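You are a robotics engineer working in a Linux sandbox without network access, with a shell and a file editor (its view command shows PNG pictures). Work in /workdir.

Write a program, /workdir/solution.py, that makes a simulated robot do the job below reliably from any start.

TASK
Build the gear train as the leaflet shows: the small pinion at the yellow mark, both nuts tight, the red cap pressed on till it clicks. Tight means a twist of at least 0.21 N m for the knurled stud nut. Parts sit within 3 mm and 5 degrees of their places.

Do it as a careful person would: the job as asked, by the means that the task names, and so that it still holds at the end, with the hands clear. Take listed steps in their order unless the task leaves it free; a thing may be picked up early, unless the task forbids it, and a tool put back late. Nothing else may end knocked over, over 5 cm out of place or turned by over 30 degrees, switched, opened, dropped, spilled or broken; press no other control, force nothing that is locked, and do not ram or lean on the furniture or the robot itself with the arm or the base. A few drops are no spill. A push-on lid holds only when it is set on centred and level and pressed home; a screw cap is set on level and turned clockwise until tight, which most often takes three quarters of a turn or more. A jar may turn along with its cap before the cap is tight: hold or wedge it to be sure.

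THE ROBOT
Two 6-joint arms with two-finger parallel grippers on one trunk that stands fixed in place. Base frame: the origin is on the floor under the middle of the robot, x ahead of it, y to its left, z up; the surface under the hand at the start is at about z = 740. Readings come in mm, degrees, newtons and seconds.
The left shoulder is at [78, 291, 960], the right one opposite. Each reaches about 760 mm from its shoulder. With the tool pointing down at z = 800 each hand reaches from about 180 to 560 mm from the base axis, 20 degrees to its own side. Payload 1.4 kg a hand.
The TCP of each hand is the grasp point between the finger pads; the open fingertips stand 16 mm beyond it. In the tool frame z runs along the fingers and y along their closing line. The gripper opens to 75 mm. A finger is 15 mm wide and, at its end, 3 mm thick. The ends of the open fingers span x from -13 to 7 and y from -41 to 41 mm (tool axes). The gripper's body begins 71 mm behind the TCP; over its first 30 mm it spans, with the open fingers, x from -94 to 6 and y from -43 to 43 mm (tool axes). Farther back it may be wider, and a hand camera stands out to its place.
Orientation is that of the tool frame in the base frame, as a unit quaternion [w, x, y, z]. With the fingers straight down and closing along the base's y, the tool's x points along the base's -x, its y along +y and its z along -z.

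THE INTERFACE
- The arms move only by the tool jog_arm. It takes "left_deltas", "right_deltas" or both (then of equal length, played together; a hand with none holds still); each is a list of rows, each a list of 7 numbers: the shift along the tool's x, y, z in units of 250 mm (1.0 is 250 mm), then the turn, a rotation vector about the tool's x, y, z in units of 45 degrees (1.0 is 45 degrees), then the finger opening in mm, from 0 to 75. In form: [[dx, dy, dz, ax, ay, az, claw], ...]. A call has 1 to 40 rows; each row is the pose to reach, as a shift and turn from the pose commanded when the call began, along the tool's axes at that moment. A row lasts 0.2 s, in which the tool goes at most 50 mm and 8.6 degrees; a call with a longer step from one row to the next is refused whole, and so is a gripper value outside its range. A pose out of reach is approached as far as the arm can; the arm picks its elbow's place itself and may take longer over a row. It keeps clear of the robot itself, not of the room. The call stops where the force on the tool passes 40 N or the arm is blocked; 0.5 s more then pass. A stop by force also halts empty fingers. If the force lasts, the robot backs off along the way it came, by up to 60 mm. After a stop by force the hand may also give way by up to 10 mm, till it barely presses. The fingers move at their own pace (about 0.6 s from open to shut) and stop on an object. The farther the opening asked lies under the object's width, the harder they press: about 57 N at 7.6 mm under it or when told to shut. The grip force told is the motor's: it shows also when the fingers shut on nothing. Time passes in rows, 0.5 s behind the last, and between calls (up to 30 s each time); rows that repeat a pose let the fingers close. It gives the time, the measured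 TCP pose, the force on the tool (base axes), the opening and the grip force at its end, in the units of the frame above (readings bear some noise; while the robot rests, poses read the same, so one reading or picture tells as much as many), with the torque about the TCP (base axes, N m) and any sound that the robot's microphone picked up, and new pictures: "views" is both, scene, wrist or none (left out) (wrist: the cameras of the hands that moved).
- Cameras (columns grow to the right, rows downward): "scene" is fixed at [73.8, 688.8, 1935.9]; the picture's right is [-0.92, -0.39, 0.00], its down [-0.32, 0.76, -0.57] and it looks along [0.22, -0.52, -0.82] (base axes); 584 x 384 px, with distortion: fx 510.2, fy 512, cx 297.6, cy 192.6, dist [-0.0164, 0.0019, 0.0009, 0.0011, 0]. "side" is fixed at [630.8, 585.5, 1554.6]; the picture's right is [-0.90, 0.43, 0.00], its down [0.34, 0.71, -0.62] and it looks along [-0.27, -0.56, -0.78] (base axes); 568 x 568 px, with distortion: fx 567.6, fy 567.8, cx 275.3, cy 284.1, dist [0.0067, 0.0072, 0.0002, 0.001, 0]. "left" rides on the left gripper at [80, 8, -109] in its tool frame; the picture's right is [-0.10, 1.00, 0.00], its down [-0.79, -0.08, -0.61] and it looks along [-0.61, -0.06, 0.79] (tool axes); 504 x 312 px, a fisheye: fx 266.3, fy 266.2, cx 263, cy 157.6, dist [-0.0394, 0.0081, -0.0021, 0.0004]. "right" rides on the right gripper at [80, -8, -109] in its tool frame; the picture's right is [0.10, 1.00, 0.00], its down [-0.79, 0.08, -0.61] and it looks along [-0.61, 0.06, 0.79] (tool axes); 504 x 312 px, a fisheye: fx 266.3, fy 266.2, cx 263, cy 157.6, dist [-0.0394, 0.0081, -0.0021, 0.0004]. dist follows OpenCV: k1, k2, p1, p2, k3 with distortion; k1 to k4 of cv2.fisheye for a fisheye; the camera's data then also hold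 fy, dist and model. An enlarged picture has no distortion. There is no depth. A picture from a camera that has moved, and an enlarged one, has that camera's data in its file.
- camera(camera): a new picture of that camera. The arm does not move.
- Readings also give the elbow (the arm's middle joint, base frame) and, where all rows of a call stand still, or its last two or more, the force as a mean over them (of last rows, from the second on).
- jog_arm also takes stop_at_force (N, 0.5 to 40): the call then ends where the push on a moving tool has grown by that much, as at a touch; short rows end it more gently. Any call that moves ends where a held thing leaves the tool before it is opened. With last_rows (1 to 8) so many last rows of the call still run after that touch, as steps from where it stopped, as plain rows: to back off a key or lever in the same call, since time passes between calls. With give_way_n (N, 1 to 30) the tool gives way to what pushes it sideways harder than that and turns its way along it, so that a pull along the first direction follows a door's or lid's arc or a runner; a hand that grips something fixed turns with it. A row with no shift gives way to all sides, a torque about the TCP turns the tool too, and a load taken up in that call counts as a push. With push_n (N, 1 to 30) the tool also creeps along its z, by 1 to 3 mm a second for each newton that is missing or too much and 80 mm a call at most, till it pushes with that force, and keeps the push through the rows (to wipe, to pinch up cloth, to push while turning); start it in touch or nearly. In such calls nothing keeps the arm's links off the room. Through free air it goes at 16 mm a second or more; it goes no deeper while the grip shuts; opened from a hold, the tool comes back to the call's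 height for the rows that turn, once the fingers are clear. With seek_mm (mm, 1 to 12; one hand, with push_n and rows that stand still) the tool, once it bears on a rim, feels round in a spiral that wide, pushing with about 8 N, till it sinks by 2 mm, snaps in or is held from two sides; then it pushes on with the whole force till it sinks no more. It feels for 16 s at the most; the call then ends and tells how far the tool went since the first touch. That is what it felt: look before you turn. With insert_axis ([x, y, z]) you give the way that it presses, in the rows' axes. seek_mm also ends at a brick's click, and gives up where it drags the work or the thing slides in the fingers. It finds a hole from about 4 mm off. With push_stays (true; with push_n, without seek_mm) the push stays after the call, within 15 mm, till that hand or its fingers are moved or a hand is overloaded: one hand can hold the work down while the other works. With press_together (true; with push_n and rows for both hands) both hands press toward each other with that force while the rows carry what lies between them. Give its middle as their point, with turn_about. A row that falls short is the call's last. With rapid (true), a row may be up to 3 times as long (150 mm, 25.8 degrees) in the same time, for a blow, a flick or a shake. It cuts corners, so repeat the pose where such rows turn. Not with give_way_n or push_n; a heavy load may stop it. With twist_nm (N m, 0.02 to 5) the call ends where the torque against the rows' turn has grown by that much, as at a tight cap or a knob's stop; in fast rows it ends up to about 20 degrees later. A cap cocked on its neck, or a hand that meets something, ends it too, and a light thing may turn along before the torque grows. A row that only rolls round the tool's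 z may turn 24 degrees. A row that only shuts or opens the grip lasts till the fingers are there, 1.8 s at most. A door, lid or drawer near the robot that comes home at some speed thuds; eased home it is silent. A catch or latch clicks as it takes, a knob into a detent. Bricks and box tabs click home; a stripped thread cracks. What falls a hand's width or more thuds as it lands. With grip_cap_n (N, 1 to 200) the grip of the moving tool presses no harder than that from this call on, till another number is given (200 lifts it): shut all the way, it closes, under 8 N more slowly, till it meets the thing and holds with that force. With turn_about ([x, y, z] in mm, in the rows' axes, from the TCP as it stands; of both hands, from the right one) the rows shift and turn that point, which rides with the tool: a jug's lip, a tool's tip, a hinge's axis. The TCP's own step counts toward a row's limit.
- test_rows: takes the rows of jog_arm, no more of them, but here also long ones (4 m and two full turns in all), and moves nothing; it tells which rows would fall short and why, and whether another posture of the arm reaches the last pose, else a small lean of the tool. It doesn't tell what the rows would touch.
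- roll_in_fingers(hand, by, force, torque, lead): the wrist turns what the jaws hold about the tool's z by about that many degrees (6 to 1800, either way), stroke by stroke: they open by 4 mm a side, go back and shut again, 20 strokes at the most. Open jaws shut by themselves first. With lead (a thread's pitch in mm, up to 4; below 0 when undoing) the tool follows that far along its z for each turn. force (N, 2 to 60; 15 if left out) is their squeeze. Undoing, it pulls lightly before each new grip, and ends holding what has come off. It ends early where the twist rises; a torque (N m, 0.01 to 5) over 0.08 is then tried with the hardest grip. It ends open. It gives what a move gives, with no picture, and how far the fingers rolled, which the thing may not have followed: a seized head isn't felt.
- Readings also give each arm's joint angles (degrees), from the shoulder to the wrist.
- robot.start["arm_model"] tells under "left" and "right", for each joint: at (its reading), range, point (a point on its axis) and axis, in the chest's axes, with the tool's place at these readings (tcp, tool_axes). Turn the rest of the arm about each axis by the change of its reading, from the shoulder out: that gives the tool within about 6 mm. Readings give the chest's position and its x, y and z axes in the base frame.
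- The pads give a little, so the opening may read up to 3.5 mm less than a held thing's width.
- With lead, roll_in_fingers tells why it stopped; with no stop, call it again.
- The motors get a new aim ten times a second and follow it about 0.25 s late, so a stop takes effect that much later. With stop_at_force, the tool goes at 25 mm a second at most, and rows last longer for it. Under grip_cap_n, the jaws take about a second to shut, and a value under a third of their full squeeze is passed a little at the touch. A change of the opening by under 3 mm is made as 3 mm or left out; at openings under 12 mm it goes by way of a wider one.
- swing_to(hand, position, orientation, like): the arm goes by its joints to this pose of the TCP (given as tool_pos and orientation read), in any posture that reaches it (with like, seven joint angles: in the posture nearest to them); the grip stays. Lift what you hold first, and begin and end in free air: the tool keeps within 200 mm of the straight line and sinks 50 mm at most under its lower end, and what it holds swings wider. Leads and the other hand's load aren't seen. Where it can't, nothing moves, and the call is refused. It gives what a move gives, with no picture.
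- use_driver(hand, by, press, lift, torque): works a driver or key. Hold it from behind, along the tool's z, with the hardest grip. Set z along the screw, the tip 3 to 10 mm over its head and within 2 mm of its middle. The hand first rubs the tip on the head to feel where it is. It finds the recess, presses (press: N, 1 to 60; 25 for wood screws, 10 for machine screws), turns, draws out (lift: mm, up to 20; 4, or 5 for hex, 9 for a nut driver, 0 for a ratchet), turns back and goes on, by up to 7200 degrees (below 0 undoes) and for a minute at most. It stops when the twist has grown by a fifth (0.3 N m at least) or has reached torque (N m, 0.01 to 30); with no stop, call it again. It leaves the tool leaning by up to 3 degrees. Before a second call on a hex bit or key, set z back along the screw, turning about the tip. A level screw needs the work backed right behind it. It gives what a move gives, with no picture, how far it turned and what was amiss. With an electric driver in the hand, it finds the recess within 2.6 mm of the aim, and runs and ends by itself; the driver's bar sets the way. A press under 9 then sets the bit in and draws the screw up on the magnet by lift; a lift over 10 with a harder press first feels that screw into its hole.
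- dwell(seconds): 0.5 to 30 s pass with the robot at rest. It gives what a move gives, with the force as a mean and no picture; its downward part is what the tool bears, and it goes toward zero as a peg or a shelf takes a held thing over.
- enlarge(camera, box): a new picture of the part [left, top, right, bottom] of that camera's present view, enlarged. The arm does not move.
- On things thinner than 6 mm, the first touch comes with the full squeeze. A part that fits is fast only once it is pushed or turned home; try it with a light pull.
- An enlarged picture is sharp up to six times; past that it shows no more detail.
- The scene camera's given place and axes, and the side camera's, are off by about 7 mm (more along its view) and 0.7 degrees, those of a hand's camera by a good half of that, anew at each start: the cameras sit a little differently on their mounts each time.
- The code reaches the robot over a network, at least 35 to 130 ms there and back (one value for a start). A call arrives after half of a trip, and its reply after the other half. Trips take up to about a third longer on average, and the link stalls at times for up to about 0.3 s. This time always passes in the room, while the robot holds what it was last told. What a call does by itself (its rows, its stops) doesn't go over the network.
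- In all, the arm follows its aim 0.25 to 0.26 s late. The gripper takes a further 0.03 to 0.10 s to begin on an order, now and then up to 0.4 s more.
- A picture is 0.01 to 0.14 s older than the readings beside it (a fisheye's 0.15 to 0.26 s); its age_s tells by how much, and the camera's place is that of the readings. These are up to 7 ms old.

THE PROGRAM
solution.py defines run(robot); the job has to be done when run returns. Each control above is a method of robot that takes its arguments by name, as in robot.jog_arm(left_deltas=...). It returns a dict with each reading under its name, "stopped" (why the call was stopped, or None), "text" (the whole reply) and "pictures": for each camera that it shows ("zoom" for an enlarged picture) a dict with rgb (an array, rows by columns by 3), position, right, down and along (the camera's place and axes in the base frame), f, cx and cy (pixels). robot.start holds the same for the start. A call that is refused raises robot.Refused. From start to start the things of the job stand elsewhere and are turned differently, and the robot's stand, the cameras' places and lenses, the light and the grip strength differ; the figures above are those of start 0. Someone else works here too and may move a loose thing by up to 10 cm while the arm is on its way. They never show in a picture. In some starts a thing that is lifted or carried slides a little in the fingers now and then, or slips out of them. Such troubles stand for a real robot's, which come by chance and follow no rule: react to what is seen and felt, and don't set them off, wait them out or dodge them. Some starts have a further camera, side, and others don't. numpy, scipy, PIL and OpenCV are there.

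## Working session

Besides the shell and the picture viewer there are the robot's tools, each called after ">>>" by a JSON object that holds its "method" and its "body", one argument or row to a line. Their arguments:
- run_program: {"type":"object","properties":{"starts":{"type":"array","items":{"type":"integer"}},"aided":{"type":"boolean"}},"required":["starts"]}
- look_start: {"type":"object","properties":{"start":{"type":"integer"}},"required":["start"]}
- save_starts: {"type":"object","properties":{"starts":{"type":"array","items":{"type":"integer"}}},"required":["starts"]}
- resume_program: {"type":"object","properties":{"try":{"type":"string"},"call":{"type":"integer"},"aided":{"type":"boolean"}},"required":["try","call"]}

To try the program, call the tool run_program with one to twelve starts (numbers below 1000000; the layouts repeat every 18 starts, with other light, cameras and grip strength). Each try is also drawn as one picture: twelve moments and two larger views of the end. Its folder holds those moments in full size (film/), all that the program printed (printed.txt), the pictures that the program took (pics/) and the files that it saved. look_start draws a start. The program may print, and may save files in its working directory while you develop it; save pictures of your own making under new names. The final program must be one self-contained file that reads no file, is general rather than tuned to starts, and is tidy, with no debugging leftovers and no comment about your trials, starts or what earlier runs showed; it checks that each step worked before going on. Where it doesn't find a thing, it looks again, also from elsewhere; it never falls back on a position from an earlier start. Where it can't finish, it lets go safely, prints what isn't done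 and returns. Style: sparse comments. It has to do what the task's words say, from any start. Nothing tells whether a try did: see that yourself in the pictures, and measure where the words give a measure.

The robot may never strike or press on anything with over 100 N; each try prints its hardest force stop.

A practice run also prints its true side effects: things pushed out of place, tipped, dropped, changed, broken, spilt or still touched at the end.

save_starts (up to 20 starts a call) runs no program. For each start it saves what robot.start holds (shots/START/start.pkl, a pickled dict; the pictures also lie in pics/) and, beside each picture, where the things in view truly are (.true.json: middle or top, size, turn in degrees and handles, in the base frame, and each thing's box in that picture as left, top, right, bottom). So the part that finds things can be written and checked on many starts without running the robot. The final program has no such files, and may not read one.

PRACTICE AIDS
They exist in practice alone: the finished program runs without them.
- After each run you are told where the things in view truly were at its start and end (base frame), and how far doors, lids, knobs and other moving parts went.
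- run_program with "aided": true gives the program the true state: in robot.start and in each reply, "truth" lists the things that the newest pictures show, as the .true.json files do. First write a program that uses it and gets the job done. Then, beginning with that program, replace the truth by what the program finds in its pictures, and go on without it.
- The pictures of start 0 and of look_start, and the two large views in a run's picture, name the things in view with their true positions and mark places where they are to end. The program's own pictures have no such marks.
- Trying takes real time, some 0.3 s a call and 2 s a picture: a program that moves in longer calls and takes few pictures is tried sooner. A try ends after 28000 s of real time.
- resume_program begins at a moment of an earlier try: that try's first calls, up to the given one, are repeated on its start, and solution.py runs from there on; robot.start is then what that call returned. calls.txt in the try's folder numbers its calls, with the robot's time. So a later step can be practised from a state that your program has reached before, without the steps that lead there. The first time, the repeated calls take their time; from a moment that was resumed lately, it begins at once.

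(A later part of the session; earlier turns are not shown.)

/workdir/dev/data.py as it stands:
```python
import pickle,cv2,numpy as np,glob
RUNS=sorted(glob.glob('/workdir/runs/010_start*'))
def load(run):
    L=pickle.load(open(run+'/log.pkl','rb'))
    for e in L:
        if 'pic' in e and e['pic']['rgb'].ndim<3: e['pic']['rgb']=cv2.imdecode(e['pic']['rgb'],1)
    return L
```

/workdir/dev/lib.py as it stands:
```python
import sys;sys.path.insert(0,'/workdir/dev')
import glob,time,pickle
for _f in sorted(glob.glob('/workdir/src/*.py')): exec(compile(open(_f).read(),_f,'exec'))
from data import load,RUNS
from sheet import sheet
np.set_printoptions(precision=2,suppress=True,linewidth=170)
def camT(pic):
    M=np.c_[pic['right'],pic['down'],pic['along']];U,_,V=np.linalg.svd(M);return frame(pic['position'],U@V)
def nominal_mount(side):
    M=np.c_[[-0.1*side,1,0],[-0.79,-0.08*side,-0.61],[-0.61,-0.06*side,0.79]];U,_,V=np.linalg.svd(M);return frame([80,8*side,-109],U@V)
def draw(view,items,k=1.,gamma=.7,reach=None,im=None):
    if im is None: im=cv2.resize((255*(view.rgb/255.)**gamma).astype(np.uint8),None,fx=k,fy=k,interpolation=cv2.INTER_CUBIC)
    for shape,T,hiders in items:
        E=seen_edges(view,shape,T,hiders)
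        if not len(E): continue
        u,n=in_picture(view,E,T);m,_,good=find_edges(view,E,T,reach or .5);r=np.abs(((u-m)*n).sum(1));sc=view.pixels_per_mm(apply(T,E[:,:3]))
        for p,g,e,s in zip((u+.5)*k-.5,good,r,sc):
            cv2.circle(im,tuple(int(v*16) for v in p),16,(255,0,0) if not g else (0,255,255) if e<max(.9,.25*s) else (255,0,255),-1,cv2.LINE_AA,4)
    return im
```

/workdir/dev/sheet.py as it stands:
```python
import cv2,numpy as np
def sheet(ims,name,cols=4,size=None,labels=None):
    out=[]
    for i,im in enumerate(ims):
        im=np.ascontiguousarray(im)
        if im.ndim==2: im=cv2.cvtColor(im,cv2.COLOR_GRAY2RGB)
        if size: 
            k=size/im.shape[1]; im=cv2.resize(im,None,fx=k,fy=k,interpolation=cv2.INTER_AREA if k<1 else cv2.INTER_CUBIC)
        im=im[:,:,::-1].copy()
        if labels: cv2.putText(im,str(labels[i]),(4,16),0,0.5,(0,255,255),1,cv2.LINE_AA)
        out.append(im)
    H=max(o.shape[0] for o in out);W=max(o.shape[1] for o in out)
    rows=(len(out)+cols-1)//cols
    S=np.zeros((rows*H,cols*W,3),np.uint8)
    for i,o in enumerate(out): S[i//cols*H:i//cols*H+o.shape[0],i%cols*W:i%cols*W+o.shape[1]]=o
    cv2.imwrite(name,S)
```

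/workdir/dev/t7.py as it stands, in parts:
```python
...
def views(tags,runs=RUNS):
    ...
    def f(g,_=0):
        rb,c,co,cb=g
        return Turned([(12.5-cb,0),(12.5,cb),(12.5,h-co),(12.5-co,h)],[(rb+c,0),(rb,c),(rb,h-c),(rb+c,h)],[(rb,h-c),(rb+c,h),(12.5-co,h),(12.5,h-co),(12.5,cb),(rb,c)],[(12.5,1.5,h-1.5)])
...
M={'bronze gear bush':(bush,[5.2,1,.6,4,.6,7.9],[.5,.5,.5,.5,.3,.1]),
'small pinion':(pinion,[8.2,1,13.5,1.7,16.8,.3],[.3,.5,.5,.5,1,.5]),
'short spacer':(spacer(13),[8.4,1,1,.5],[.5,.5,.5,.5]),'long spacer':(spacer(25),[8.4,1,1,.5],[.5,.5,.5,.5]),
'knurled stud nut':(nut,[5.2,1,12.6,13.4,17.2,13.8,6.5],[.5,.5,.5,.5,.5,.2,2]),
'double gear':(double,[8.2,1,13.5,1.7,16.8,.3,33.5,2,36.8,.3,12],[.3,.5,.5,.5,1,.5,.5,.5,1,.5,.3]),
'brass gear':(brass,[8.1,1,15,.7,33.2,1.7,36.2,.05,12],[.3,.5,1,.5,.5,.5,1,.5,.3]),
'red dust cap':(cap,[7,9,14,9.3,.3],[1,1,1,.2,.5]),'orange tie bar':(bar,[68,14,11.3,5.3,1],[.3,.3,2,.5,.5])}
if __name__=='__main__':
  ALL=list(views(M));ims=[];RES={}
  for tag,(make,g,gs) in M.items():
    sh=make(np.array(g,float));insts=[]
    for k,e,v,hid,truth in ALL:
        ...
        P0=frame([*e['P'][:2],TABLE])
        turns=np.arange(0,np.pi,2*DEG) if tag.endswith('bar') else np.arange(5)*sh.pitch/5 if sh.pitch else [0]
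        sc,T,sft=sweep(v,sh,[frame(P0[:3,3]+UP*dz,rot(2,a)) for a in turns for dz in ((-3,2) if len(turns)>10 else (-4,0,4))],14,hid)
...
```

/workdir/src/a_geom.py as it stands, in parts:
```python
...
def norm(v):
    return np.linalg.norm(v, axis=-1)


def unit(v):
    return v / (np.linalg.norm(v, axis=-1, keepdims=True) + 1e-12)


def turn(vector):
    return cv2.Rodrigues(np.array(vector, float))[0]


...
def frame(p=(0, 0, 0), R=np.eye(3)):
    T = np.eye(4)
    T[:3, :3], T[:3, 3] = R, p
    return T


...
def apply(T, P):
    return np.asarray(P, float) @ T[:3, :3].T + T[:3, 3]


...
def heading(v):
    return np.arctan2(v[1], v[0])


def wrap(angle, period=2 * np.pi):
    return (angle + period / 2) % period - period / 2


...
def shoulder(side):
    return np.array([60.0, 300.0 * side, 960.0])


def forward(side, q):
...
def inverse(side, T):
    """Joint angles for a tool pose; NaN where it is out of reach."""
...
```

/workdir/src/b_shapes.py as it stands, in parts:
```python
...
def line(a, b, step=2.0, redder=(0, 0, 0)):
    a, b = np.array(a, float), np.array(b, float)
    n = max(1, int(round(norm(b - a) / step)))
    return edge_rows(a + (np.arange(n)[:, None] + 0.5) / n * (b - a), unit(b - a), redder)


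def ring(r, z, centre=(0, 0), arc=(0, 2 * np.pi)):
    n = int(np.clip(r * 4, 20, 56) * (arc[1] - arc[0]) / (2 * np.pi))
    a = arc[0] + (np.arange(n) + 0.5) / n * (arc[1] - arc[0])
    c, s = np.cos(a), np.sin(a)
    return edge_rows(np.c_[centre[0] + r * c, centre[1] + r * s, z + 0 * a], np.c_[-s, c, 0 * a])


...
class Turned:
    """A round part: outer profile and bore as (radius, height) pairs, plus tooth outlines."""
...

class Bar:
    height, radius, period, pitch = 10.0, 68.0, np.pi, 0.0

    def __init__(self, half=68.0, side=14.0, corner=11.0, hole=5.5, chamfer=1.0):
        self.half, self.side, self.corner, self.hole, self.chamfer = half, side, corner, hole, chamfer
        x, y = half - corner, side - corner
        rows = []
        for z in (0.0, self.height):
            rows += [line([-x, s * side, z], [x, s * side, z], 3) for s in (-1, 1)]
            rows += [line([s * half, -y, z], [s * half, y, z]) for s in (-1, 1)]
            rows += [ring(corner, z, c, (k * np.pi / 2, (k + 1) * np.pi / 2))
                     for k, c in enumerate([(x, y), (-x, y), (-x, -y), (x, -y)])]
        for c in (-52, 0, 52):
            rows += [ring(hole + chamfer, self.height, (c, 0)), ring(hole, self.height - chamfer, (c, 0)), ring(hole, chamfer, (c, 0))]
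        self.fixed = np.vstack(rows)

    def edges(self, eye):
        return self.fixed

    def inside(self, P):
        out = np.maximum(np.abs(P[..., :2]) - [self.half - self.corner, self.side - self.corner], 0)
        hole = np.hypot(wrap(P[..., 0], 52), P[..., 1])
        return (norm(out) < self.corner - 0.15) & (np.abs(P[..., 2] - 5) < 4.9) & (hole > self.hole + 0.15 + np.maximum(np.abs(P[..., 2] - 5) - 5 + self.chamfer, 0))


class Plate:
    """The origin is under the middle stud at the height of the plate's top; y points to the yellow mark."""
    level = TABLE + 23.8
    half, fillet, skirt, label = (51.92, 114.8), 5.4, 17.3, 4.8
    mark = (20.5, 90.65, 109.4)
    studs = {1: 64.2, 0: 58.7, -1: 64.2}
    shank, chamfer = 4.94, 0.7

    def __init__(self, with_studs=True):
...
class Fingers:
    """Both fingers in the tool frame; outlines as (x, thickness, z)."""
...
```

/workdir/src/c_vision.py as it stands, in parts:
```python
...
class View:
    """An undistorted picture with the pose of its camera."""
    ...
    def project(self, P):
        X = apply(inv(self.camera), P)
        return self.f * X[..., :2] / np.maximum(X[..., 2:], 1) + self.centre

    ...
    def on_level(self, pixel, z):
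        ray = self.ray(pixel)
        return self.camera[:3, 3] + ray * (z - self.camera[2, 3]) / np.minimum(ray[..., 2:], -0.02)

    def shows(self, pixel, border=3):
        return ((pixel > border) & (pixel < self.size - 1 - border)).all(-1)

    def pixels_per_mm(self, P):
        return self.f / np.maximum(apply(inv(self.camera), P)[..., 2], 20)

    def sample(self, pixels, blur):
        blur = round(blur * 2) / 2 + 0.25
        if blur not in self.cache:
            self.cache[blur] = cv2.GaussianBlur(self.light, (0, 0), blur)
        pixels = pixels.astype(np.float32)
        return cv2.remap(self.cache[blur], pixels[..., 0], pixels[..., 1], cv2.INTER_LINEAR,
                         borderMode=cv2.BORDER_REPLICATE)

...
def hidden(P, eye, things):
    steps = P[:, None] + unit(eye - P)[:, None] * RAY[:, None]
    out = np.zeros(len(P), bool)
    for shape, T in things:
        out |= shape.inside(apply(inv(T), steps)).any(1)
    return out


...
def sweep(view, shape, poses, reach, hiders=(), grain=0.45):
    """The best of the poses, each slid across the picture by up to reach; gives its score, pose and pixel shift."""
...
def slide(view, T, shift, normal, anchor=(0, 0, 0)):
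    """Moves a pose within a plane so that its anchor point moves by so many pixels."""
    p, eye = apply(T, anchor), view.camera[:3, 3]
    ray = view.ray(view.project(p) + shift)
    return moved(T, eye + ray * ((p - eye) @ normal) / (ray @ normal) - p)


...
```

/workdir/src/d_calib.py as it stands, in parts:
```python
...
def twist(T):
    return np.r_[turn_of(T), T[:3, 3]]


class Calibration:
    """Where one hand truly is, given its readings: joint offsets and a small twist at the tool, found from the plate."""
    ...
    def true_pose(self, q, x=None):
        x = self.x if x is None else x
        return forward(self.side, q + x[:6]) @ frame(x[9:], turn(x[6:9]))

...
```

View /workdir/pics/a.png

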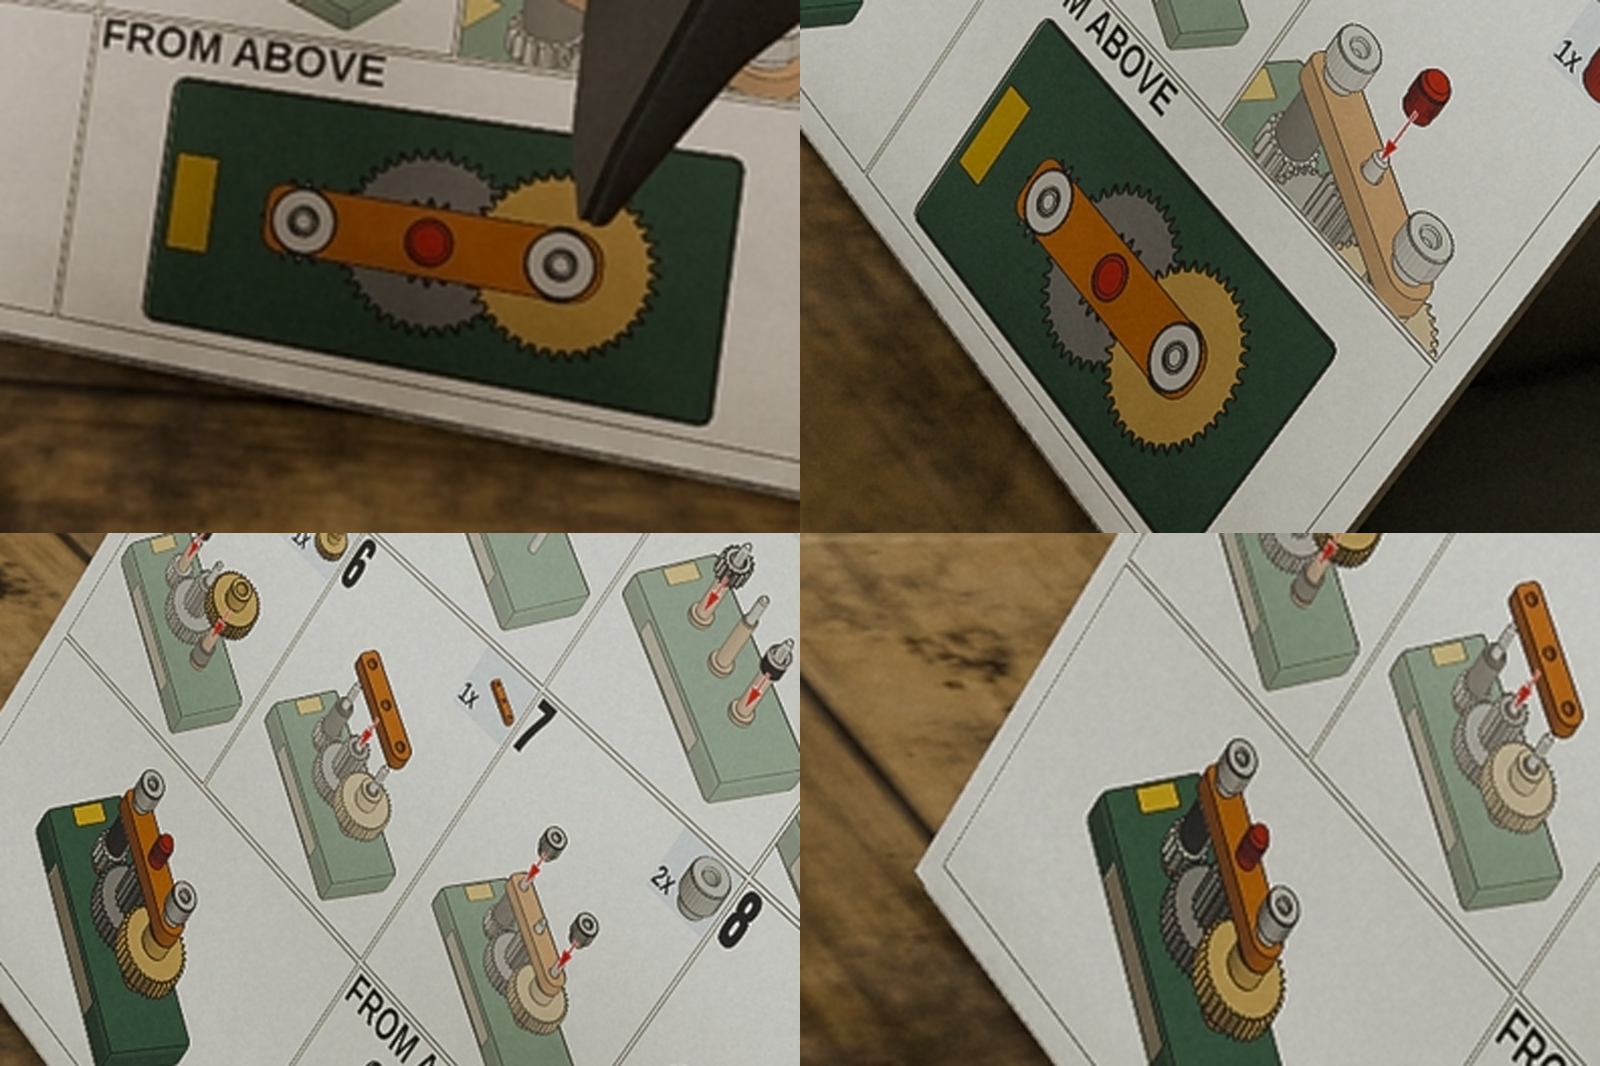

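```bash
cd /workdir; python - <<'E'
s=open('src/b_shapes.py').read()
a=s.index('class Bar:');b=s.index('class Plate:')
s=s[:a]+'''class Bar:
    """The tie bar; x points to its round end."""
    height, radius, period, pitch = 10.0, 68.0, 2 * np.pi, 0.0

    def __init__(self, half=68.0, side=14.0, square=6.0, rounded=13.0, hole=5.3, chamfer=1.2):
        self.half, self.side, self.corners, self.hole, self.chamfer = half, side, (square, rounded), hole, chamfer
        rows = []
        for z in (0.0, self.height):
            rows += [line([square - half, s * side, z], [half - rounded, s * side, z], 3) for s in (-1, 1)]
            rows.append(line([-half, square - side, z], [-half, side - square, z]))
            for k, (sx, sy, r) in enumerate([(1, 1, rounded), (-1, 1, square), (-1, -1, square), (1, -1, rounded)]):
                rows.append(ring(r, z, (sx * (half - r), sy * (side - r)), (k * np.pi / 2, (k + 1) * np.pi / 2)))
        for at in ((-52, 0), (0, 0), (52, 0)):
            rows += [ring(hole + chamfer, 10, at), ring(hole, 10 - chamfer, at), ring(hole, chamfer, at)]
        self.fixed = np.vstack(rows)

    def edges(self, eye):
        return self.fixed

    def inside(self, P):
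        corner, rise = np.where(P[..., 0] < 0, *self.corners), np.abs(P[..., 2] - 5)
        out = np.maximum(np.abs(P[..., :2]) - [self.half, self.side] + corner[..., None], 0)
        hole = np.hypot(wrap(P[..., 0], 52), P[..., 1]) - np.maximum(rise - 5 + self.chamfer, 0)
        return (norm(out) < corner - 0.15) & (rise < 4.9) & (hole > self.hole + 0.15)


'''+s[b:]
open('src/b_shapes.py','w').write(s)
s=open('dev/t7.py').read()
s=s.replace("[68,14,11.3,5.3,1],[.3,.3,2,.5,.5]","[68,14,6,13,5.3,1.2],[.3,.3,2,2,.5,.5]").replace("np.arange(0,np.pi,2*DEG)","np.arange(0,2*np.pi,2*DEG)").replace("  for tag,(make,g,gs) in M.items():","  for tag,(make,g,gs) in M.items():\n    if sys.argv[1:] and sys.argv[1] not in tag: continue")
open('dev/t7.py','w').write(s)
E
time python dev/t7.py bar
```

```text
orange tie bar 11 11 [68.01 14.01  7.13 12.4   5.31  1.26] 
  score [0.19 0.2  0.24] sup [0.48 0.69 0.93] err [-2.62 -3.   -2.07 -0.18  0.07] [2.57 2.91 3.19 0.38 0.4 ]
   18:-0.1 19:-3.8 20:-1.7 21:1.3 23:-4.3 24:-1.4 25:0.4 27:0.8 29:1.3 30:-7.6 31:-7.7
real	0m14.793s
user	0m14.668s
sys	0m0.328s
```

```bash
cd /workdir; sed -i 's/square=6.0, rounded=13.0, hole=5.3, chamfer=1.2/square=7.0, rounded=12.5, hole=5.3, chamfer=1.2/' src/b_shapes.py; cat >> src/b_shapes.py <<'E'


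def spacer(h):
    return Turned([(11.9, 0), (12.37, 0.5), (12.37, h - 0.6), (11.75, h)], [(9.1, 0), (8.1, 1), (8.1, h - 1), (9.1, h)],
                  [(8.1, h - 1), (9.1, h), (11.75, h), (12.37, h - 0.6), (12.37, 0.5), (8.1, 1)], [(12.37, 1.5, h - 1.5)])


SMALL_TEETH, LARGE_TEETH = (13.33, 1.47, 16.42, 0.09), (33.17, 1.68, 36.14, 0.02)
SHAPES = {
    "bush": Turned([(12.9, 0), (12.9, 4), (7.88, 4.01), (7.88, 40.7), (6.9, 41.7)], [(5.2, 0), (5.2, 41.7)],
                   [(5.25, 41.7), (6.9, 41.7), (7.88, 40.7), (7.88, 4), (12.27, 4), (12.9, 3.4), (12.9, 0.3)],
                   [(7.88, 5, 40)]),
    "pinion": Turned([(13.3, 0), (13.3, 12)], [(9.1, 0), (8.1, 1), (8.1, 11), (9.1, 12)],
                     [(8.1, 11), (9.1, 12), (8.1, 1)], wheels=[(16, 12, *SMALL_TEETH)]),
    "short spacer": spacer(12.87),
    "long spacer": spacer(24.75),
    "double gear": Turned([(33.2, 0), (33.2, 12), (15.3, 12.01), (15.3, 34), (13.3, 37)],
                          [(8.1, 0), (8.1, 36), (9.1, 37)], [(8.1, 36), (9.1, 37)],
                          wheels=[(16, 37, *SMALL_TEETH), (36, 12.1, *LARGE_TEETH)]),
    "brass gear": Turned([(33.2, 0), (33.2, 12), (14.85, 12.01), (14.85, 23.35), (14.2, 24)],
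                         [(8.1, 0), (8.1, 23), (9.1, 24)], [(8.1, 23), (9.1, 24), (14.2, 24), (14.85, 23.35), (14.85, 12.1)],
                         [(14.85, 13, 22.5)], [(36, 12.1, *LARGE_TEETH)]),
    "tie bar": Bar(),
    "nut": Turned([(10, 0), (10, 6.4), (13.8, 6.9), (13.8, 17), (12.6, 18)], [(5.25, 0), (5.25, 17), (6.27, 18)],
                  [(5.25, 17), (6.27, 18), (12.6, 18), (13.4, 17.6), (13.8, 6.9)], [(13.8, 8, 16)]),
    "cap": Turned([(9.3, 0), (9.3, 13.5), (9, 14), (7, 16)], [(-1, 0), (-1, 16)], [(7, 16), (9, 14), (9.3, 0.75)],
                  [(9.3, 1, 13)]),
}
E
cat > src/e_find.py <<'E'


# ---------------------------------------------------------------- finding parts

def round_spots(view, level=TABLE + 22, scale=1.4):
    """Pixels at which level circles of a bore's size show, best first."""
    corners = view.on_level(np.array([[0, 0], [0, 1], [1, 0], [1, 1]]) * view.size, level)[:, :2]
    low, high = np.maximum(corners.min(0), [130, -600]), np.minimum(corners.max(0), [790, 600])
    if (high - low < 30).any():
        return []
    x, y = np.meshgrid(*(np.arange(a, b, 1 / scale) for a, b in zip(low, high)))
    pixels = view.project(np.dstack([x, y, x * 0 + level]))
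    flat = np.log(view.sample(pixels, 0.5 * view.pixels_per_mm([*(low + high) / 2, level]) / scale))
    gx, gy = (cv2.Sobel(flat, cv2.CV_32F, 1 - k, k) / 8 for k in (0, 1))
    xx, xy, yy = (gx * gx).sum(2), (gx * gy).sum(2), (gy * gy).sum(2)
    damp = view.shows(pixels) / (xx + yy + 0.04 ** 2)
    a, b = ((xx - yy) * damp).astype(np.float32), (2 * xy * damp).astype(np.float32)
    u, v = np.meshgrid(*[np.arange(-16, 17) / scale] * 2)
    angle, score = 2 * np.arctan2(v, u), 0
    for radius in (5.6, 8.4):
        band = np.exp(-0.5 * ((np.hypot(u, v) - radius) / 0.7) ** 2)
        score = np.maximum(score, sum(cv2.filter2D(m, -1, band * f(angle) / band.sum()) for m, f in ((a, np.cos), (b, np.sin))))
    peaks = (score > 0.2) & (score >= cv2.dilate(score, np.ones((9, 9))))
    return pixels[peaks][np.argsort(-score[peaks])][:45]


def turns(shape, yaw=0.0):
    return yaw + (np.arange(4) / 4 * shape.pitch if shape.pitch else np.zeros(1))


def tint(view, shape, T):
    """Brightness, redness and blueness of a part's top against what is around it, and the surround's own blueness."""
    a = np.linspace(0, 2 * np.pi, 24, endpoint=False)
    circle = np.c_[np.cos(a), np.sin(a), 0 * a]
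    if isinstance(shape, Bar):
        top, around = circle * [44, 10, 0] + UP * 10, circle * [95, 45, 0]
    else:
        top = circle * (shape.outer[-1, 0] + shape.bore[-1, 0]) / 2 + UP * shape.height
        around = circle * (shape.radius + 22) + UP * shape.height / 2
    own, rest = (np.median(np.log(view.sample(view.project(apply(T, P))[None], 0.7)[0]) @ [[0, 1, 0], [1, -1, -1], [0, 0, 1]], 0)
                 for P in (top, around))
    return np.r_[own - rest, rest[2], rest[1]]


def parts_in(view, hiders, kinds):
    """Upright parts in a picture, as (score, kind, pose)."""
    spots, found = round_spots(view), []
    for kind in kinds:
        shape = SHAPES[kind]
        places = [view.on_level(s, TABLE + shape.height) - UP * shape.height for s in spots]
        for p in places:
            if kind == "tie bar":
                mates = [m for m in places if abs(norm(m - p) - 52) < 4]
                poses = [frame(c, rot(2, heading(m - p) + a * DEG)) for m in mates for c in (p, m) for a in (-1.5, 0, 1.5)]
            else:
                poses = [frame(p, rot(2, a)) for a in turns(shape)]
            if poses:
                score, T, shift = sweep(view, shape, poses, 3, hiders)
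                if score > 0.07:
                    found.append((score, kind, slide(view, T, shift, UP, UP * shape.height * 0.7)))
    return sorted(found, key=lambda f: -f[0])
E
cat > dev/t9.py <<'E'
from t7 import *
NAME={'bronze gear bush':'bush','small pinion':'pinion','short spacer':'short spacer','long spacer':'long spacer','double gear':'double gear','brass gear':'brass gear','orange tie bar':'tie bar','knurled stud nut':'nut','red dust cap':'cap'}
if __name__=='__main__':
  OUT=[];t0=time.time();part=int(sys.argv[1])
  for i,(k,e,v,hid,truth) in enumerate(views(['survey'],RUNS[part::2])):
    spots=round_spots(v);tr=[]
    for t in truth:
        if t['name'] in NAME:
            sh=SHAPES[NAME[t['name']]];P=np.array([*t['centre'][:2],TABLE+sh.height]);u=v.project(P)
            vis=v.shows(u,15) and not hidden(P[None],v.camera[:3,3],hid)[0]
            d=norm(v.on_level(spots,P[2])-P) if len(spots) else np.array([99])
            tr.append((NAME[t['name']],P,vis,(d.min(),d.argmin())))
    F=[(s,kind,T,tint(v,SHAPES[kind],T)) for s,kind,T in parts_in(v,hid,SHAPES)]
    OUT.append((k,i,len(spots),tr,F))
  print(time.time()-t0,len(OUT));pickle.dump(OUT,open(f'dev/det{part}.pkl','wb'))
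E
export OMP_NUM_THREADS=1; (python dev/t9.py 0 & python dev/t9.py 1; wait); cat > dev/t10.py <<'E'
from lib import *
O=pickle.load(open('dev/det0.pkl','rb'))+pickle.load(open('dev/det1.pkl','rb'))
print('spots',np.percentile([o[2] for o in O],[10,50,90]))
for kind in SHAPES:
    vis=[(o,t) for o in O for t in o[3] if t[0]==kind and t[2]]
    hit=[max([f for f in o[4] if f[1]==kind and norm(f[2][:2,3]-t[1][:2])<14],key=lambda f:f[0],default=None) for o,t in vis]
    ok=[h for h in hit if h]
    fp=[f for o in O for f in o[4] if f[1]==kind and not any(norm(f[2][:2,3]-t[1][:2])<(80 if t[0]=='tie bar' else 45) for t in o[3])]
    print(kind,len(vis),'spot miss',sum(t[3][0]>14 for o,t in vis),'hit',len(ok),'score',np.percentile([h[0] for h in ok],[0,10,50]),'fp',len(fp),np.sort([f[0] for f in fp])[::-1][:4],'\n    tint',*np.percentile([h[3] for h in ok],[0,5,50,95,100],axis=0).T[:4])
E
python dev/t10.py
```

```text
81.6995165348053 48
82.8806529045105 48
spots [45. 45. 45.]
bush 54 spot miss 3 hit 51 score [0.09 0.18 0.22] fp 85 [0.12 0.11 0.1  0.1 ] 
    tint [-0.67 -0.59 -0.25  0.27  2.06] [-0.06  0.05  0.12  0.17  0.17] [-0.38 -0.29 -0.18 -0.    0.09] [-0.58 -0.5  -0.36 -0.29 -0.22]
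pinion 24 spot miss 2 hit 22 score [0.1  0.17 0.22] fp 409 [0.16 0.13 0.12 0.12] 
    tint [-0.42 -0.41 -0.1   0.24  0.34] [-0.17 -0.17 -0.14 -0.08 -0.05] [0.09 0.15 0.25 0.32 0.33] [-0.5  -0.47 -0.34 -0.25 -0.2 ]
short spacer 22 spot miss 2 hit 20 score [0.16 0.22 0.25] fp 385 [0.2  0.19 0.19 0.19] 
    tint [-1.33 -1.25 -1.1  -0.63 -0.61] [-0.15 -0.14 -0.12 -0.03 -0.01] [0.05 0.09 0.22 0.29 0.29] [-0.45 -0.45 -0.34 -0.25 -0.22]
long spacer 28 spot miss 3 hit 25 score [0.12 0.2  0.25] fp 273 [0.25 0.18 0.17 0.16] 
    tint [-1.19 -1.16 -0.77 -0.29 -0.24] [-0.18 -0.17 -0.14 -0.09 -0.06] [0.13 0.18 0.26 0.35 0.37] [-0.5  -0.47 -0.4  -0.29 -0.27]
double gear 18 spot miss 2 hit 14 score [0.13 0.15 0.2 ] fp 16 [0.09 0.09 0.09 0.08] 
    tint [-0.29 -0.25 -0.1   0.69  0.74] [-0.21 -0.21 -0.18 -0.15 -0.14] [0.21 0.24 0.32 0.36 0.36] [-0.49 -0.48 -0.4  -0.28 -0.23]
brass gear 15 spot miss 3 hit 12 score [0.17 0.25 0.27] fp 57 [0.13 0.13 0.12 0.11] 
    tint [-0.    0.03  0.12  0.58  0.69] [-0.09 -0.07 -0.01  0.02  0.02] [-0.42 -0.41 -0.29 -0.03 -0.03] [-0.45 -0.43 -0.36 -0.31 -0.29]
tie bar 26 spot miss 7 hit 19 score [0.19 0.25 0.28] fp 245 [0.12 0.12 0.12 0.11] 
    tint [-0.02 -0.02  0.06  0.19  0.26] [0.11 0.14 0.2  0.24 0.25] [-0.94 -0.91 -0.4  -0.14 -0.04] [-0.53 -0.52 -0.4  -0.35 -0.32]
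nut 57 spot miss 10 hit 46 score [0.14 0.2  0.23] fp 266 [0.21 0.2  0.19 0.18] 
    tint [-0.19 -0.18 -0.04  0.24  0.33] [-0.21 -0.19 -0.17 -0.11 -0.1 ] [0.16 0.19 0.32 0.41 0.43] [-0.57 -0.53 -0.4  -0.28 -0.25]
cap 30 spot miss 4 hit 26 score [0.1  0.14 0.21] fp 448 [0.17 0.17 0.16 0.16] 
    tint [-0.93 -0.9  -0.67 -0.31 -0.23] [0.46 0.7  1.05 1.23 1.3 ] [-0.57 -0.55 -0.28  0.06  0.16] [-0.55 -0.51 -0.44 -0.36 -0.29]
```

```bash
cd /workdir; cat > dev/t11.py <<'E'
from t9 import *
ims=[];lab=[]
for part in (0,1):
  O=pickle.load(open(f'dev/det{part}.pkl','rb'))
  for o,(k,e,v,hid,truth) in zip(O,views(['survey'],RUNS[part::2])):
    for t in o[3]:
        h=max([f[0] for f in o[4] if f[1]==t[0] and norm(f[2][:2,3]-t[1][:2])<14],default=0)
        if t[2] and h<.14:
            im=v.rgb.copy()
            for s in round_spots(v): cv2.circle(im,tuple(s.astype(int)),1,(0,255,255),-1)
            u=v.project(t[1]).astype(int);cv2.circle(im,tuple(u),2,(255,0,255),-1);im=np.pad(im,((60,60),(60,60),(0,0)));ims.append(im[u[1]:u[1]+120,u[0]:u[0]+120]);lab.append('%s %s %.2f'%(k,t[0][:7],h))
sheet(ims,'pics/a.png',10,170,lab)
E
python dev/t11.py
```

```text
(no output)
```

View /workdir/pics/a.png

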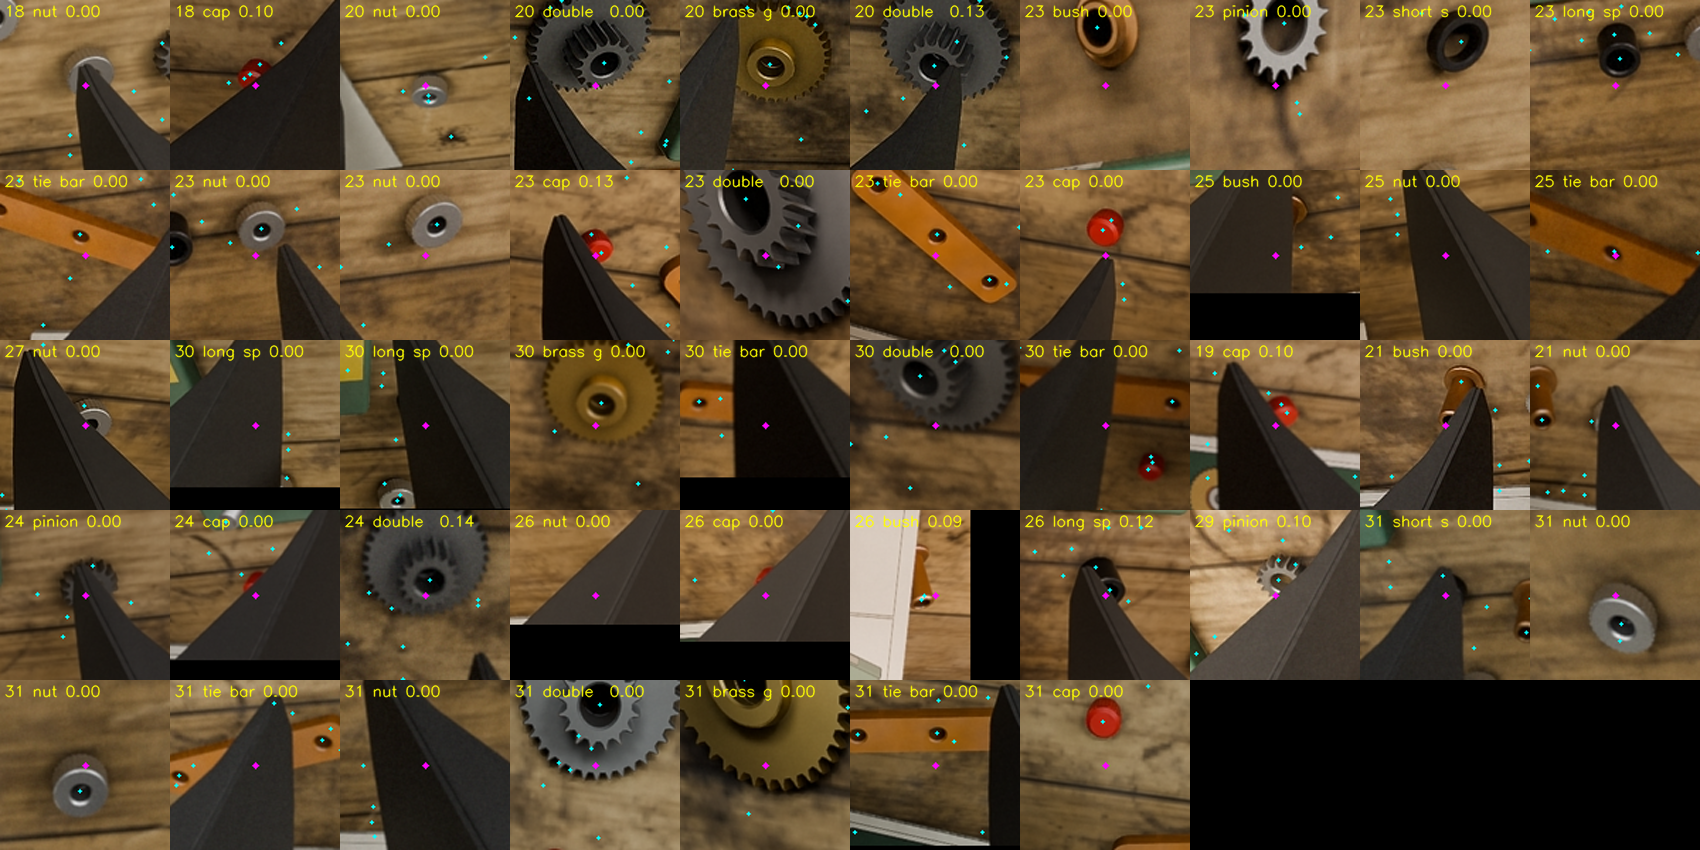

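```bash
cd /workdir; cat > dev/t12.py <<'E'
from t9 import *
insts=pickle.load(open('dev/plates2.pkl','rb'))
DET={}
for part in (0,1):
    for o in pickle.load(open(f'dev/det{part}.pkl','rb')): DET.setdefault(o[0],[]).append(o)
OBS={}
for r in RUNS:
    k=r[-2:];L=load(r);truth=L[0]['truth'];prev={};dirs={};si=0
    VV={id(e):None for e in L}
    for e in L:
        if e['kind']=='move':
            n=e['arm'];side=1 if n=='left' else -1;q=inverse(side,frame(e['r'][n+'_tool_pos'],Rotation.from_quat(np.roll(e['r'][n+'_orientation'],-1)).as_matrix()))
            d=dirs.get(n,np.zeros(6))
            if n in prev: d=np.clip(d+(q-prev[n])/(.7*DEG),-1,1)
            dirs[n]=d;prev[n]=q
        if e['kind']!='zoom': continue
        n=e['arm'];side=1 if n=='left' else -1;read=frame(e['p'],e['R']);q=inverse(side,read);O=OBS.setdefault((k,side),[])
        c=Calibration(side);c.x=CAL[k][0 if side==1 else 1];G=CAL[k][3]@inv(CAL[k][2]);G[2,3]=0;tool=G@c.true_pose(q)
        v=View(e['pic'],tool@MOUNT[k,side]);hid=[(Fingers(e['w']),tool)]
        def add(f,W,tag,extra):
            cov=np.linalg.inv(f.information+1e-4*np.eye(6))+extra
            O.append(dict(q=q,d=dirs[n],seen=inv(f.tool)@f.pose,W=W,cov=cov,tag=tag))
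        if e['tag']=='plate':
            I=[I for I in insts if I['run']==k and np.allclose(I['e']['p'],e['p'])][0]
            v.camera=read@MOUNT[k,side];f=Fit([v],Plate(),I['T'],I['sigma'],[1,.6],I['views'][0][2],about=read);f.tool=read
            if f.support>.6: add(f,frame([*L[0]['C'][:2],Plate.level]),'plate',0)
        cands=[]
        if e['tag']=='survey':
            o=DET[k][si];si+=1
            for t in o[3]:
                h=max([f for f in o[4] if f[1]==t[0] and norm(f[2][:2,3]-t[1][:2])<32],key=lambda f:f[0],default=None)
                if h and h[0]>.19 and t[0]!='tie bar' and not(k=='23' and t[0]=='long spacer'): cands.append((t[0],h[2],t[1]))
        elif e['tag'] in NAME and NAME[e['tag']]!='tie bar':
            sh=SHAPES[NAME[e['tag']]];sc,T,sft=sweep(v,sh,[frame([*e['P'][:2],TABLE+dz],rot(2,a)) for a in turns(sh) for dz in (-4,0,4)],14,hid)
            if sc>.15: cands.append((NAME[e['tag']],slide(v,T,sft,UP,UP*sh.height*.7),e['P']))
        for kind,T,P in cands:
            sh=SHAPES[kind];f=Fit([v],sh,T,[3,3,10 if sh.period else .01,20,20,10],[1.2,.8,.5],hid)
            if f.support<.6: continue
            O.append(dict(q=q,d=dirs[n],X=apply(inv(tool),apply(f.pose,UP*sh.height*.7)),P=np.array([*P[:2],TABLE+sh.height*.7]),eye=MOUNT[k,side][:3,3],tag=e['tag']))
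pickle.dump(OBS,open('dev/obs.pkl','wb'))
E
python dev/t12.py; cat dev/cal0.py | sed -n 1,25p
```

```text
from fit0 import *
from scipy.optimize import least_squares
g,V=pickle.load(open('dev/ba0.pkl','rb'))
CAM={'left':np.array([80,8,-109.]),'right':np.array([80,-8,-109.])}
def chain(n,q):
    p=np.array([60.,-300*SIDE[n],960]);R=np.eye(3);O=[];Ax=[]
    for j,(ax,d) in enumerate(((2,[20,0,0]),(1,[0,0,264]),(1,[-60,0,245]),(1,[0,0,74]),(0,[0,0,0]),(2,[44,0,166.3]))):
        O.append(p);Ax.append(R[:,ax]);R=R@(Rx,Ry,Rz)[ax](q[j]);p=p+R@d
    return np.array(O),np.array(Ax),p,R
def grav(n,q):
    O,Ax,p,R=chain(n,q)
    ms=[(1.5,(O[1]+O[2])/2,1),(1.0,(O[2]+O[3])/2,2),(.45,O[4],3),(.4,O[5]+R[:,2]*30,4),(.7,p+R@[-35,0,-90],5)]
    return np.array([sum(np.cross(c-O[j],[0,0,-9.81*m])@Ax[j] for m,c,l in ms if l>=j) for j in range(6)])/1000
for run in ['007_start17','007_start4']:
  for n in ['left','right']:
    W=[v for v in V if v['run']==run and v['e']['arm']==n]
    for v in W:
        e=v['e'];Rt=camR(e['pic']);
        v['q']=ik(n,e['p'],e['R']);v['g']=grav(n,v['q'])
    he=Rot.from_matrix([v['e']['R'].T@camR(v['e']['pic']) for v in W]).mean().as_matrix();hp=np.mean([v['e']['R'].T@(v['e']['pic']['position']-v['e']['p']) for v in W],0)
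    for v in W:
        Rt=camR(v['e']['pic'])@he.T;v['q']=ik(n,v['e']['pic']['position']-Rt@hp,Rt)
    def pred(x,v,mode):
        q=v['q']+x[:6]*.01
        if mode>=1: q=q+x[15:21]*v['g']*.001
```

```bash
cd /workdir; cat > dev/t13.py <<'E'
from lib import *
from scipy.optimize import least_squares
OBS=pickle.load(open('dev/obs.pkl','rb'))
def grav(side,q):
    p=shoulder(side);R=np.eye(3);O=[];Ax=[]
    for j,(ax,d) in enumerate(((2,[20,0,0]),(1,[0,0,264]),(1,[-60,0,245]),(1,[0,0,74]),(0,[0,0,0]),(2,[44,0,166.3]))):
        O.append(p);Ax.append(R[:,ax]);R=R@rot(ax,q[j]);p=p+R@d
    ms=[(1.5,(O[1]+O[2])/2,1),(1.0,(O[2]+O[3])/2,2),(.45,O[4],3),(.4,O[5]+R[:,2]*30,4),(.7,p+R@[-35,0,-90],5)]
    return np.array([sum(np.cross(c-O[j],[0,0,-9.81*m])@Ax[j] for m,c,l in ms if l>=j) for j in range(6)])/1000
QM=np.radians([0,30,80,50,0,0])
FE={'off':(lambda o:np.ones(6),2.5),'lin':(lambda o:o['q']-QM,2),'dir':(lambda o:o['d'],.6),'grav':(lambda o:o['g']/[10,10,5,1.5,1.5,1],1),'quad':(lambda o:(o['q']-QM)**2,1.5),
 's2':(lambda o:np.sin(2*o['q']),1),'c2':(lambda o:np.cos(2*o['q']),1),'s1':(lambda o:np.sin(o['q']),2),'c1':(lambda o:np.cos(o['q']),2),'sg':(lambda o:np.tanh(o['g']*5),.5)}
def run(key,fs):
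    O=OBS[key];side=key[1]
    for o in O:
        o['g']=grav(side,o['q']);o['F']=np.array([FE[f][0](o)*FE[f][1]*DEG for f in fs])
        if 'seen' in o: o['L']=np.linalg.cholesky(np.linalg.inv(o['cov']+np.diag(np.r_[[.12*DEG]*3,[.5]*3]**2))).T
    def parts(x):
        out=[]
        for o in O:
            T=forward(side,o['q']+(o['F']*x[6:].reshape(-1,6)).sum(0))@frame(x[3:6]*.7,turn(x[:3]*.2*DEG))
            if 'seen' in o: out.append(o['L']@twist(inv(T)@o['W']@inv(o['seen'])))
            else:
                e=apply(inv(T),o['P'])-o['X'];u=unit(o['X']-o['eye']);d=norm(o['X']-o['eye']);a=e@u
                out.append((e-a*u)/np.hypot(.6,d*.002)+a*u/(1.5 if o['tag']!='survey' else 15))
        return out
    f=lambda x:np.concatenate(parts(x)+[x])
    s=least_squares(f,np.zeros(6+6*len(fs)),loss='soft_l1',f_scale=2,max_nfev=25)
    return s.cost+.5*np.linalg.slogdet(s.jac.T@s.jac)[1],s.cost,s.x[6:].reshape(-1,6)*np.array([FE[f][1] for f in fs])[:,None]
if __name__=='__main__':
  keys=sorted(OBS)
  for fs in eval(sys.argv[1]):
    R=[run(k,fs) for k in keys]
    print(fs,'evidence %.1f cost %.1f'%(np.mean([r[0] for r in R]),np.mean([r[1] for r in R])),np.array([r[1] for r in R]).round().astype(int).tolist(),flush=True)
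    X=np.array([r[2] for r in R])
    if len(sys.argv)>2:
        for i,f in enumerate(fs): print('   ',f,'mean',X[:,i].mean(0),'sd',X[:,i].std(0))
E
export OMP_NUM_THREADS=1; (python dev/t13.py "[['off'],['off','lin'],['off','dir'],['off','grav'],['off','s2','c2']]" & python dev/t13.py "[['off','lin','dir'],['off','dir','grav'],['off','lin','dir','grav']]" v; wait)
```

```text
['off'] evidence 265.8 cost 242.2 [82, 126, 272, 310, 413, 409, 212, 174, 316, 462, 129, 176, 135, 362, 120, 115, 165, 145, 99, 284, 320, 304, 371, 313]
['off', 'lin', 'dir'] evidence 165.7 cost 111.0 [45, 69, 127, 101, 225, 159, 93, 123, 114, 188, 75, 92, 60, 142, 49, 87, 83, 81, 46, 191, 96, 139, 158, 122]
['off', 'lin'] evidence 197.2 cost 158.0 [57, 73, 225, 147, 275, 238, 126, 147, 208, 331, 89, 118, 69, 164, 60, 97, 106, 92, 69, 201, 207, 226, 246, 222]
['off', 'dir'] evidence 207.8 cost 168.0 [69, 108, 139, 280, 304, 258, 155, 141, 177, 229, 96, 133, 118, 317, 100, 97, 137, 125, 81, 277, 144, 155, 222, 169]
    off mean [ 0.07  0.27 -0.53  0.74  0.36  0.54] sd [0.73 1.41 1.8  2.33 1.37 2.  ]
    lin mean [-0.38  0.13 -0.17 -0.86 -1.34 -0.68] sd [0.91 1.04 0.59 0.73 1.11 0.66]
    dir mean [-0.11 -0.1  -0.16 -0.26 -0.22 -0.47] sd [0.12 0.16 0.22 0.31 0.17 0.45]
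['off', 'dir', 'grav'] evidence 186.2 cost 142.1 [49, 92, 130, 165, 278, 206, 135, 128, 168, 199, 79, 119, 111, 285, 83, 87, 122, 99, 61, 234, 128, 145, 159, 150]
['off', 'grav'] evidence 234.5 cost 206.5 [64, 100, 269, 190, 373, 310, 183, 162, 275, 400, 99, 151, 124, 315, 100, 102, 151, 119, 79, 248, 283, 255, 336, 269]
    off mean [-0.03 -0.15  0.26  0.27  0.33  0.5 ] sd [0.82 2.03 1.99 2.11 1.25 2.15]
    dir mean [-0.11 -0.09 -0.13 -0.24 -0.22 -0.63] sd [0.13 0.15 0.21 0.32 0.22 0.53]
    grav mean [ 0.    0.38 -0.63  1.32  2.37  0.02] sd [0.   0.87 1.25 1.01 3.31 0.12]
['off', 'lin', 'dir', 'grav'] evidence 160.8 cost 104.6 [41, 63, 125, 95, 195, 150, 90, 118, 111, 176, 72, 89, 59, 139, 48, 83, 80, 64, 43, 182, 95, 132, 139, 121]
    off mean [ 0.08  0.39 -0.02  0.24  0.35  0.54] sd [0.74 1.8  1.79 1.92 1.36 2.  ]
    lin mean [-0.37  0.5   0.09  0.17 -1.23 -0.68] sd [0.91 1.21 0.44 0.83 1.04 0.65]
    dir mean [-0.11 -0.09 -0.13 -0.26 -0.22 -0.47] sd [0.12 0.16 0.23 0.31 0.17 0.45]
    grav mean [ 0.   -0.21 -0.38  1.42  0.29  0.01] sd [0.   1.01 0.88 1.48 0.32 0.12]
['off', 's2', 'c2'] evidence 187.5 cost 141.0 [48, 64, 214, 146, 228, 218, 106, 134, 167, 314, 78, 101, 61, 152, 53, 89, 102, 70, 60, 169, 190, 224, 203, 192]
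```

```bash
cd /workdir; python - <<'E'
s=open('dev/t13.py').read()
s=s.replace("def run(key","for m in (3,4,5,6): FE['s%d'%m]=(lambda o,m=m:np.sin(m*o['q']),.7);FE['c%d'%m]=(lambda o,m=m:np.cos(m*o['q']),.7)\ndef run(key")
s=s.replace("keys=sorted(OBS)","keys=sorted(OBS)[3::2]")
open('dev/t13.py','w').write(s)
E
export OMP_NUM_THREADS=1; (python dev/t13.py "[['off','dir','lin'],['off','dir','s1','c1'],['off','dir','s3','c3'],['off','dir','s4','c4'],['off','dir','lin','s6','c6'],['off','dir','lin','sg']]" & python dev/t13.py "[['off','dir','s2','c2'],['off','dir','s2','c2','grav'],['off','dir','s1','c1','s2','c2','s3','c3','grav']]" v; wait)
```

```text
['off', 'dir', 'lin'] evidence 185.1 cost 129.5 [101, 159, 123, 188, 92, 142, 87, 81, 191, 139, 122]
['off', 'dir', 's2', 'c2'] evidence 175.7 cost 112.3 [87, 146, 117, 155, 78, 135, 78, 62, 160, 114, 101]
['off', 'dir', 's1', 'c1'] evidence 178.0 cost 116.5 [92, 149, 118, 159, 81, 136, 81, 69, 164, 125, 108]
    off mean [-0.19  0.04 -0.05  0.25  0.76  1.11] sd [0.59 1.57 1.87 2.96 1.5  1.89]
    dir mean [-0.07 -0.13 -0.21 -0.3  -0.22 -0.44] sd [0.08 0.14 0.2  0.29 0.17 0.29]
    s2 mean [-0.16  0.08  0.18  0.09 -0.74 -0.3 ] sd [0.39 0.69 0.3  1.45 0.58 0.46]
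    c2 mean [-0.02 -0.02  0.19  0.4  -0.48  0.02] sd [0.38 0.4  0.28 0.51 1.22 0.58]
['off', 'dir', 's2', 'c2', 'grav'] evidence 171.7 cost 106.8 [85, 143, 111, 150, 76, 130, 74, 53, 144, 109, 101]
['off', 'dir', 's3', 'c3'] evidence 175.8 cost 111.6 [89, 151, 115, 155, 78, 136, 77, 60, 163, 105, 98]
['off', 'dir', 's4', 'c4'] evidence 179.0 cost 111.9 [111, 155, 111, 143, 79, 137, 78, 60, 163, 105, 92]
    off mean [-0.17 -0.33  0.15 -0.27  0.71  1.11] sd [0.61 1.54 1.77 2.43 1.49 1.9 ]
    dir mean [-0.07 -0.11 -0.16 -0.29 -0.21 -0.44] sd [0.07 0.14 0.22 0.28 0.17 0.29]
    s2 mean [-0.13  0.16 -0.01  0.09 -0.69 -0.31] sd [0.38 0.65 0.24 1.48 0.56 0.45]
    c2 mean [-0.03 -0.07  0.2  -0.12 -0.46  0.02] sd [0.38 0.37 0.3  0.32 1.16 0.58]
    grav mean [-0.    0.22  0.02  1.    0.3   0.  ] sd [0.   0.66 0.71 1.33 0.37 0.07]
['off', 'dir', 's1', 'c1', 's2', 'c2', 's3', 'c3', 'grav'] evidence 170.2 cost 94.6 [79, 131, 100, 135, 72, 122, 67, 44, 107, 93, 89]
    off mean [-0.23 -0.12  0.29 -0.12  0.75  0.74] sd [0.53 1.15 2.05 1.74 1.05 1.5 ]
    dir mean [-0.06 -0.12 -0.17 -0.28 -0.21 -0.48] sd [0.08 0.13 0.22 0.28 0.18 0.38]
    s1 mean [-0.97  0.71 -0.19  0.46 -0.61 -0.09] sd [1.03 0.84 1.04 0.71 0.68 1.37]
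    c1 mean [-0.29 -0.36 -0.19 -0.72  0.1   0.43] sd [0.31 0.57 0.69 0.92 0.44 0.61]
    s2 mean [-0.1   0.13 -0.09 -0.04 -0.26 -0.  ] sd [0.19 0.21 0.34 0.38 0.19 0.11]
    c2 mean [ 0.02 -0.07  0.13 -0.09 -0.24  0.02] sd [0.14 0.1  0.49 0.16 0.35 0.22]
    s3 mean [ 0.18  0.08  0.01  0.33 -0.14 -0.1 ] sd [0.27 0.22 0.5  0.64 0.36 0.8 ]
    c3 mean [ 0.34  0.18 -0.15  0.11 -0.43 -0.19] sd [0.37 0.51 0.33 0.39 0.63 0.38]
    grav mean [ 0.   -0.12  0.04  0.93  0.27  0.01] sd [0.   0.43 0.82 1.38 0.29 0.08]
['off', 'dir', 'lin', 's6', 'c6'] evidence 174.4 cost 92.6 [86, 130, 103, 119, 71, 124, 65, 48, 106, 91, 76]
['off', 'dir', 'lin', 'sg'] evidence 180.1 cost 122.7 [99, 144, 111, 172, 89, 135, 78, 74, 189, 138, 120]
```

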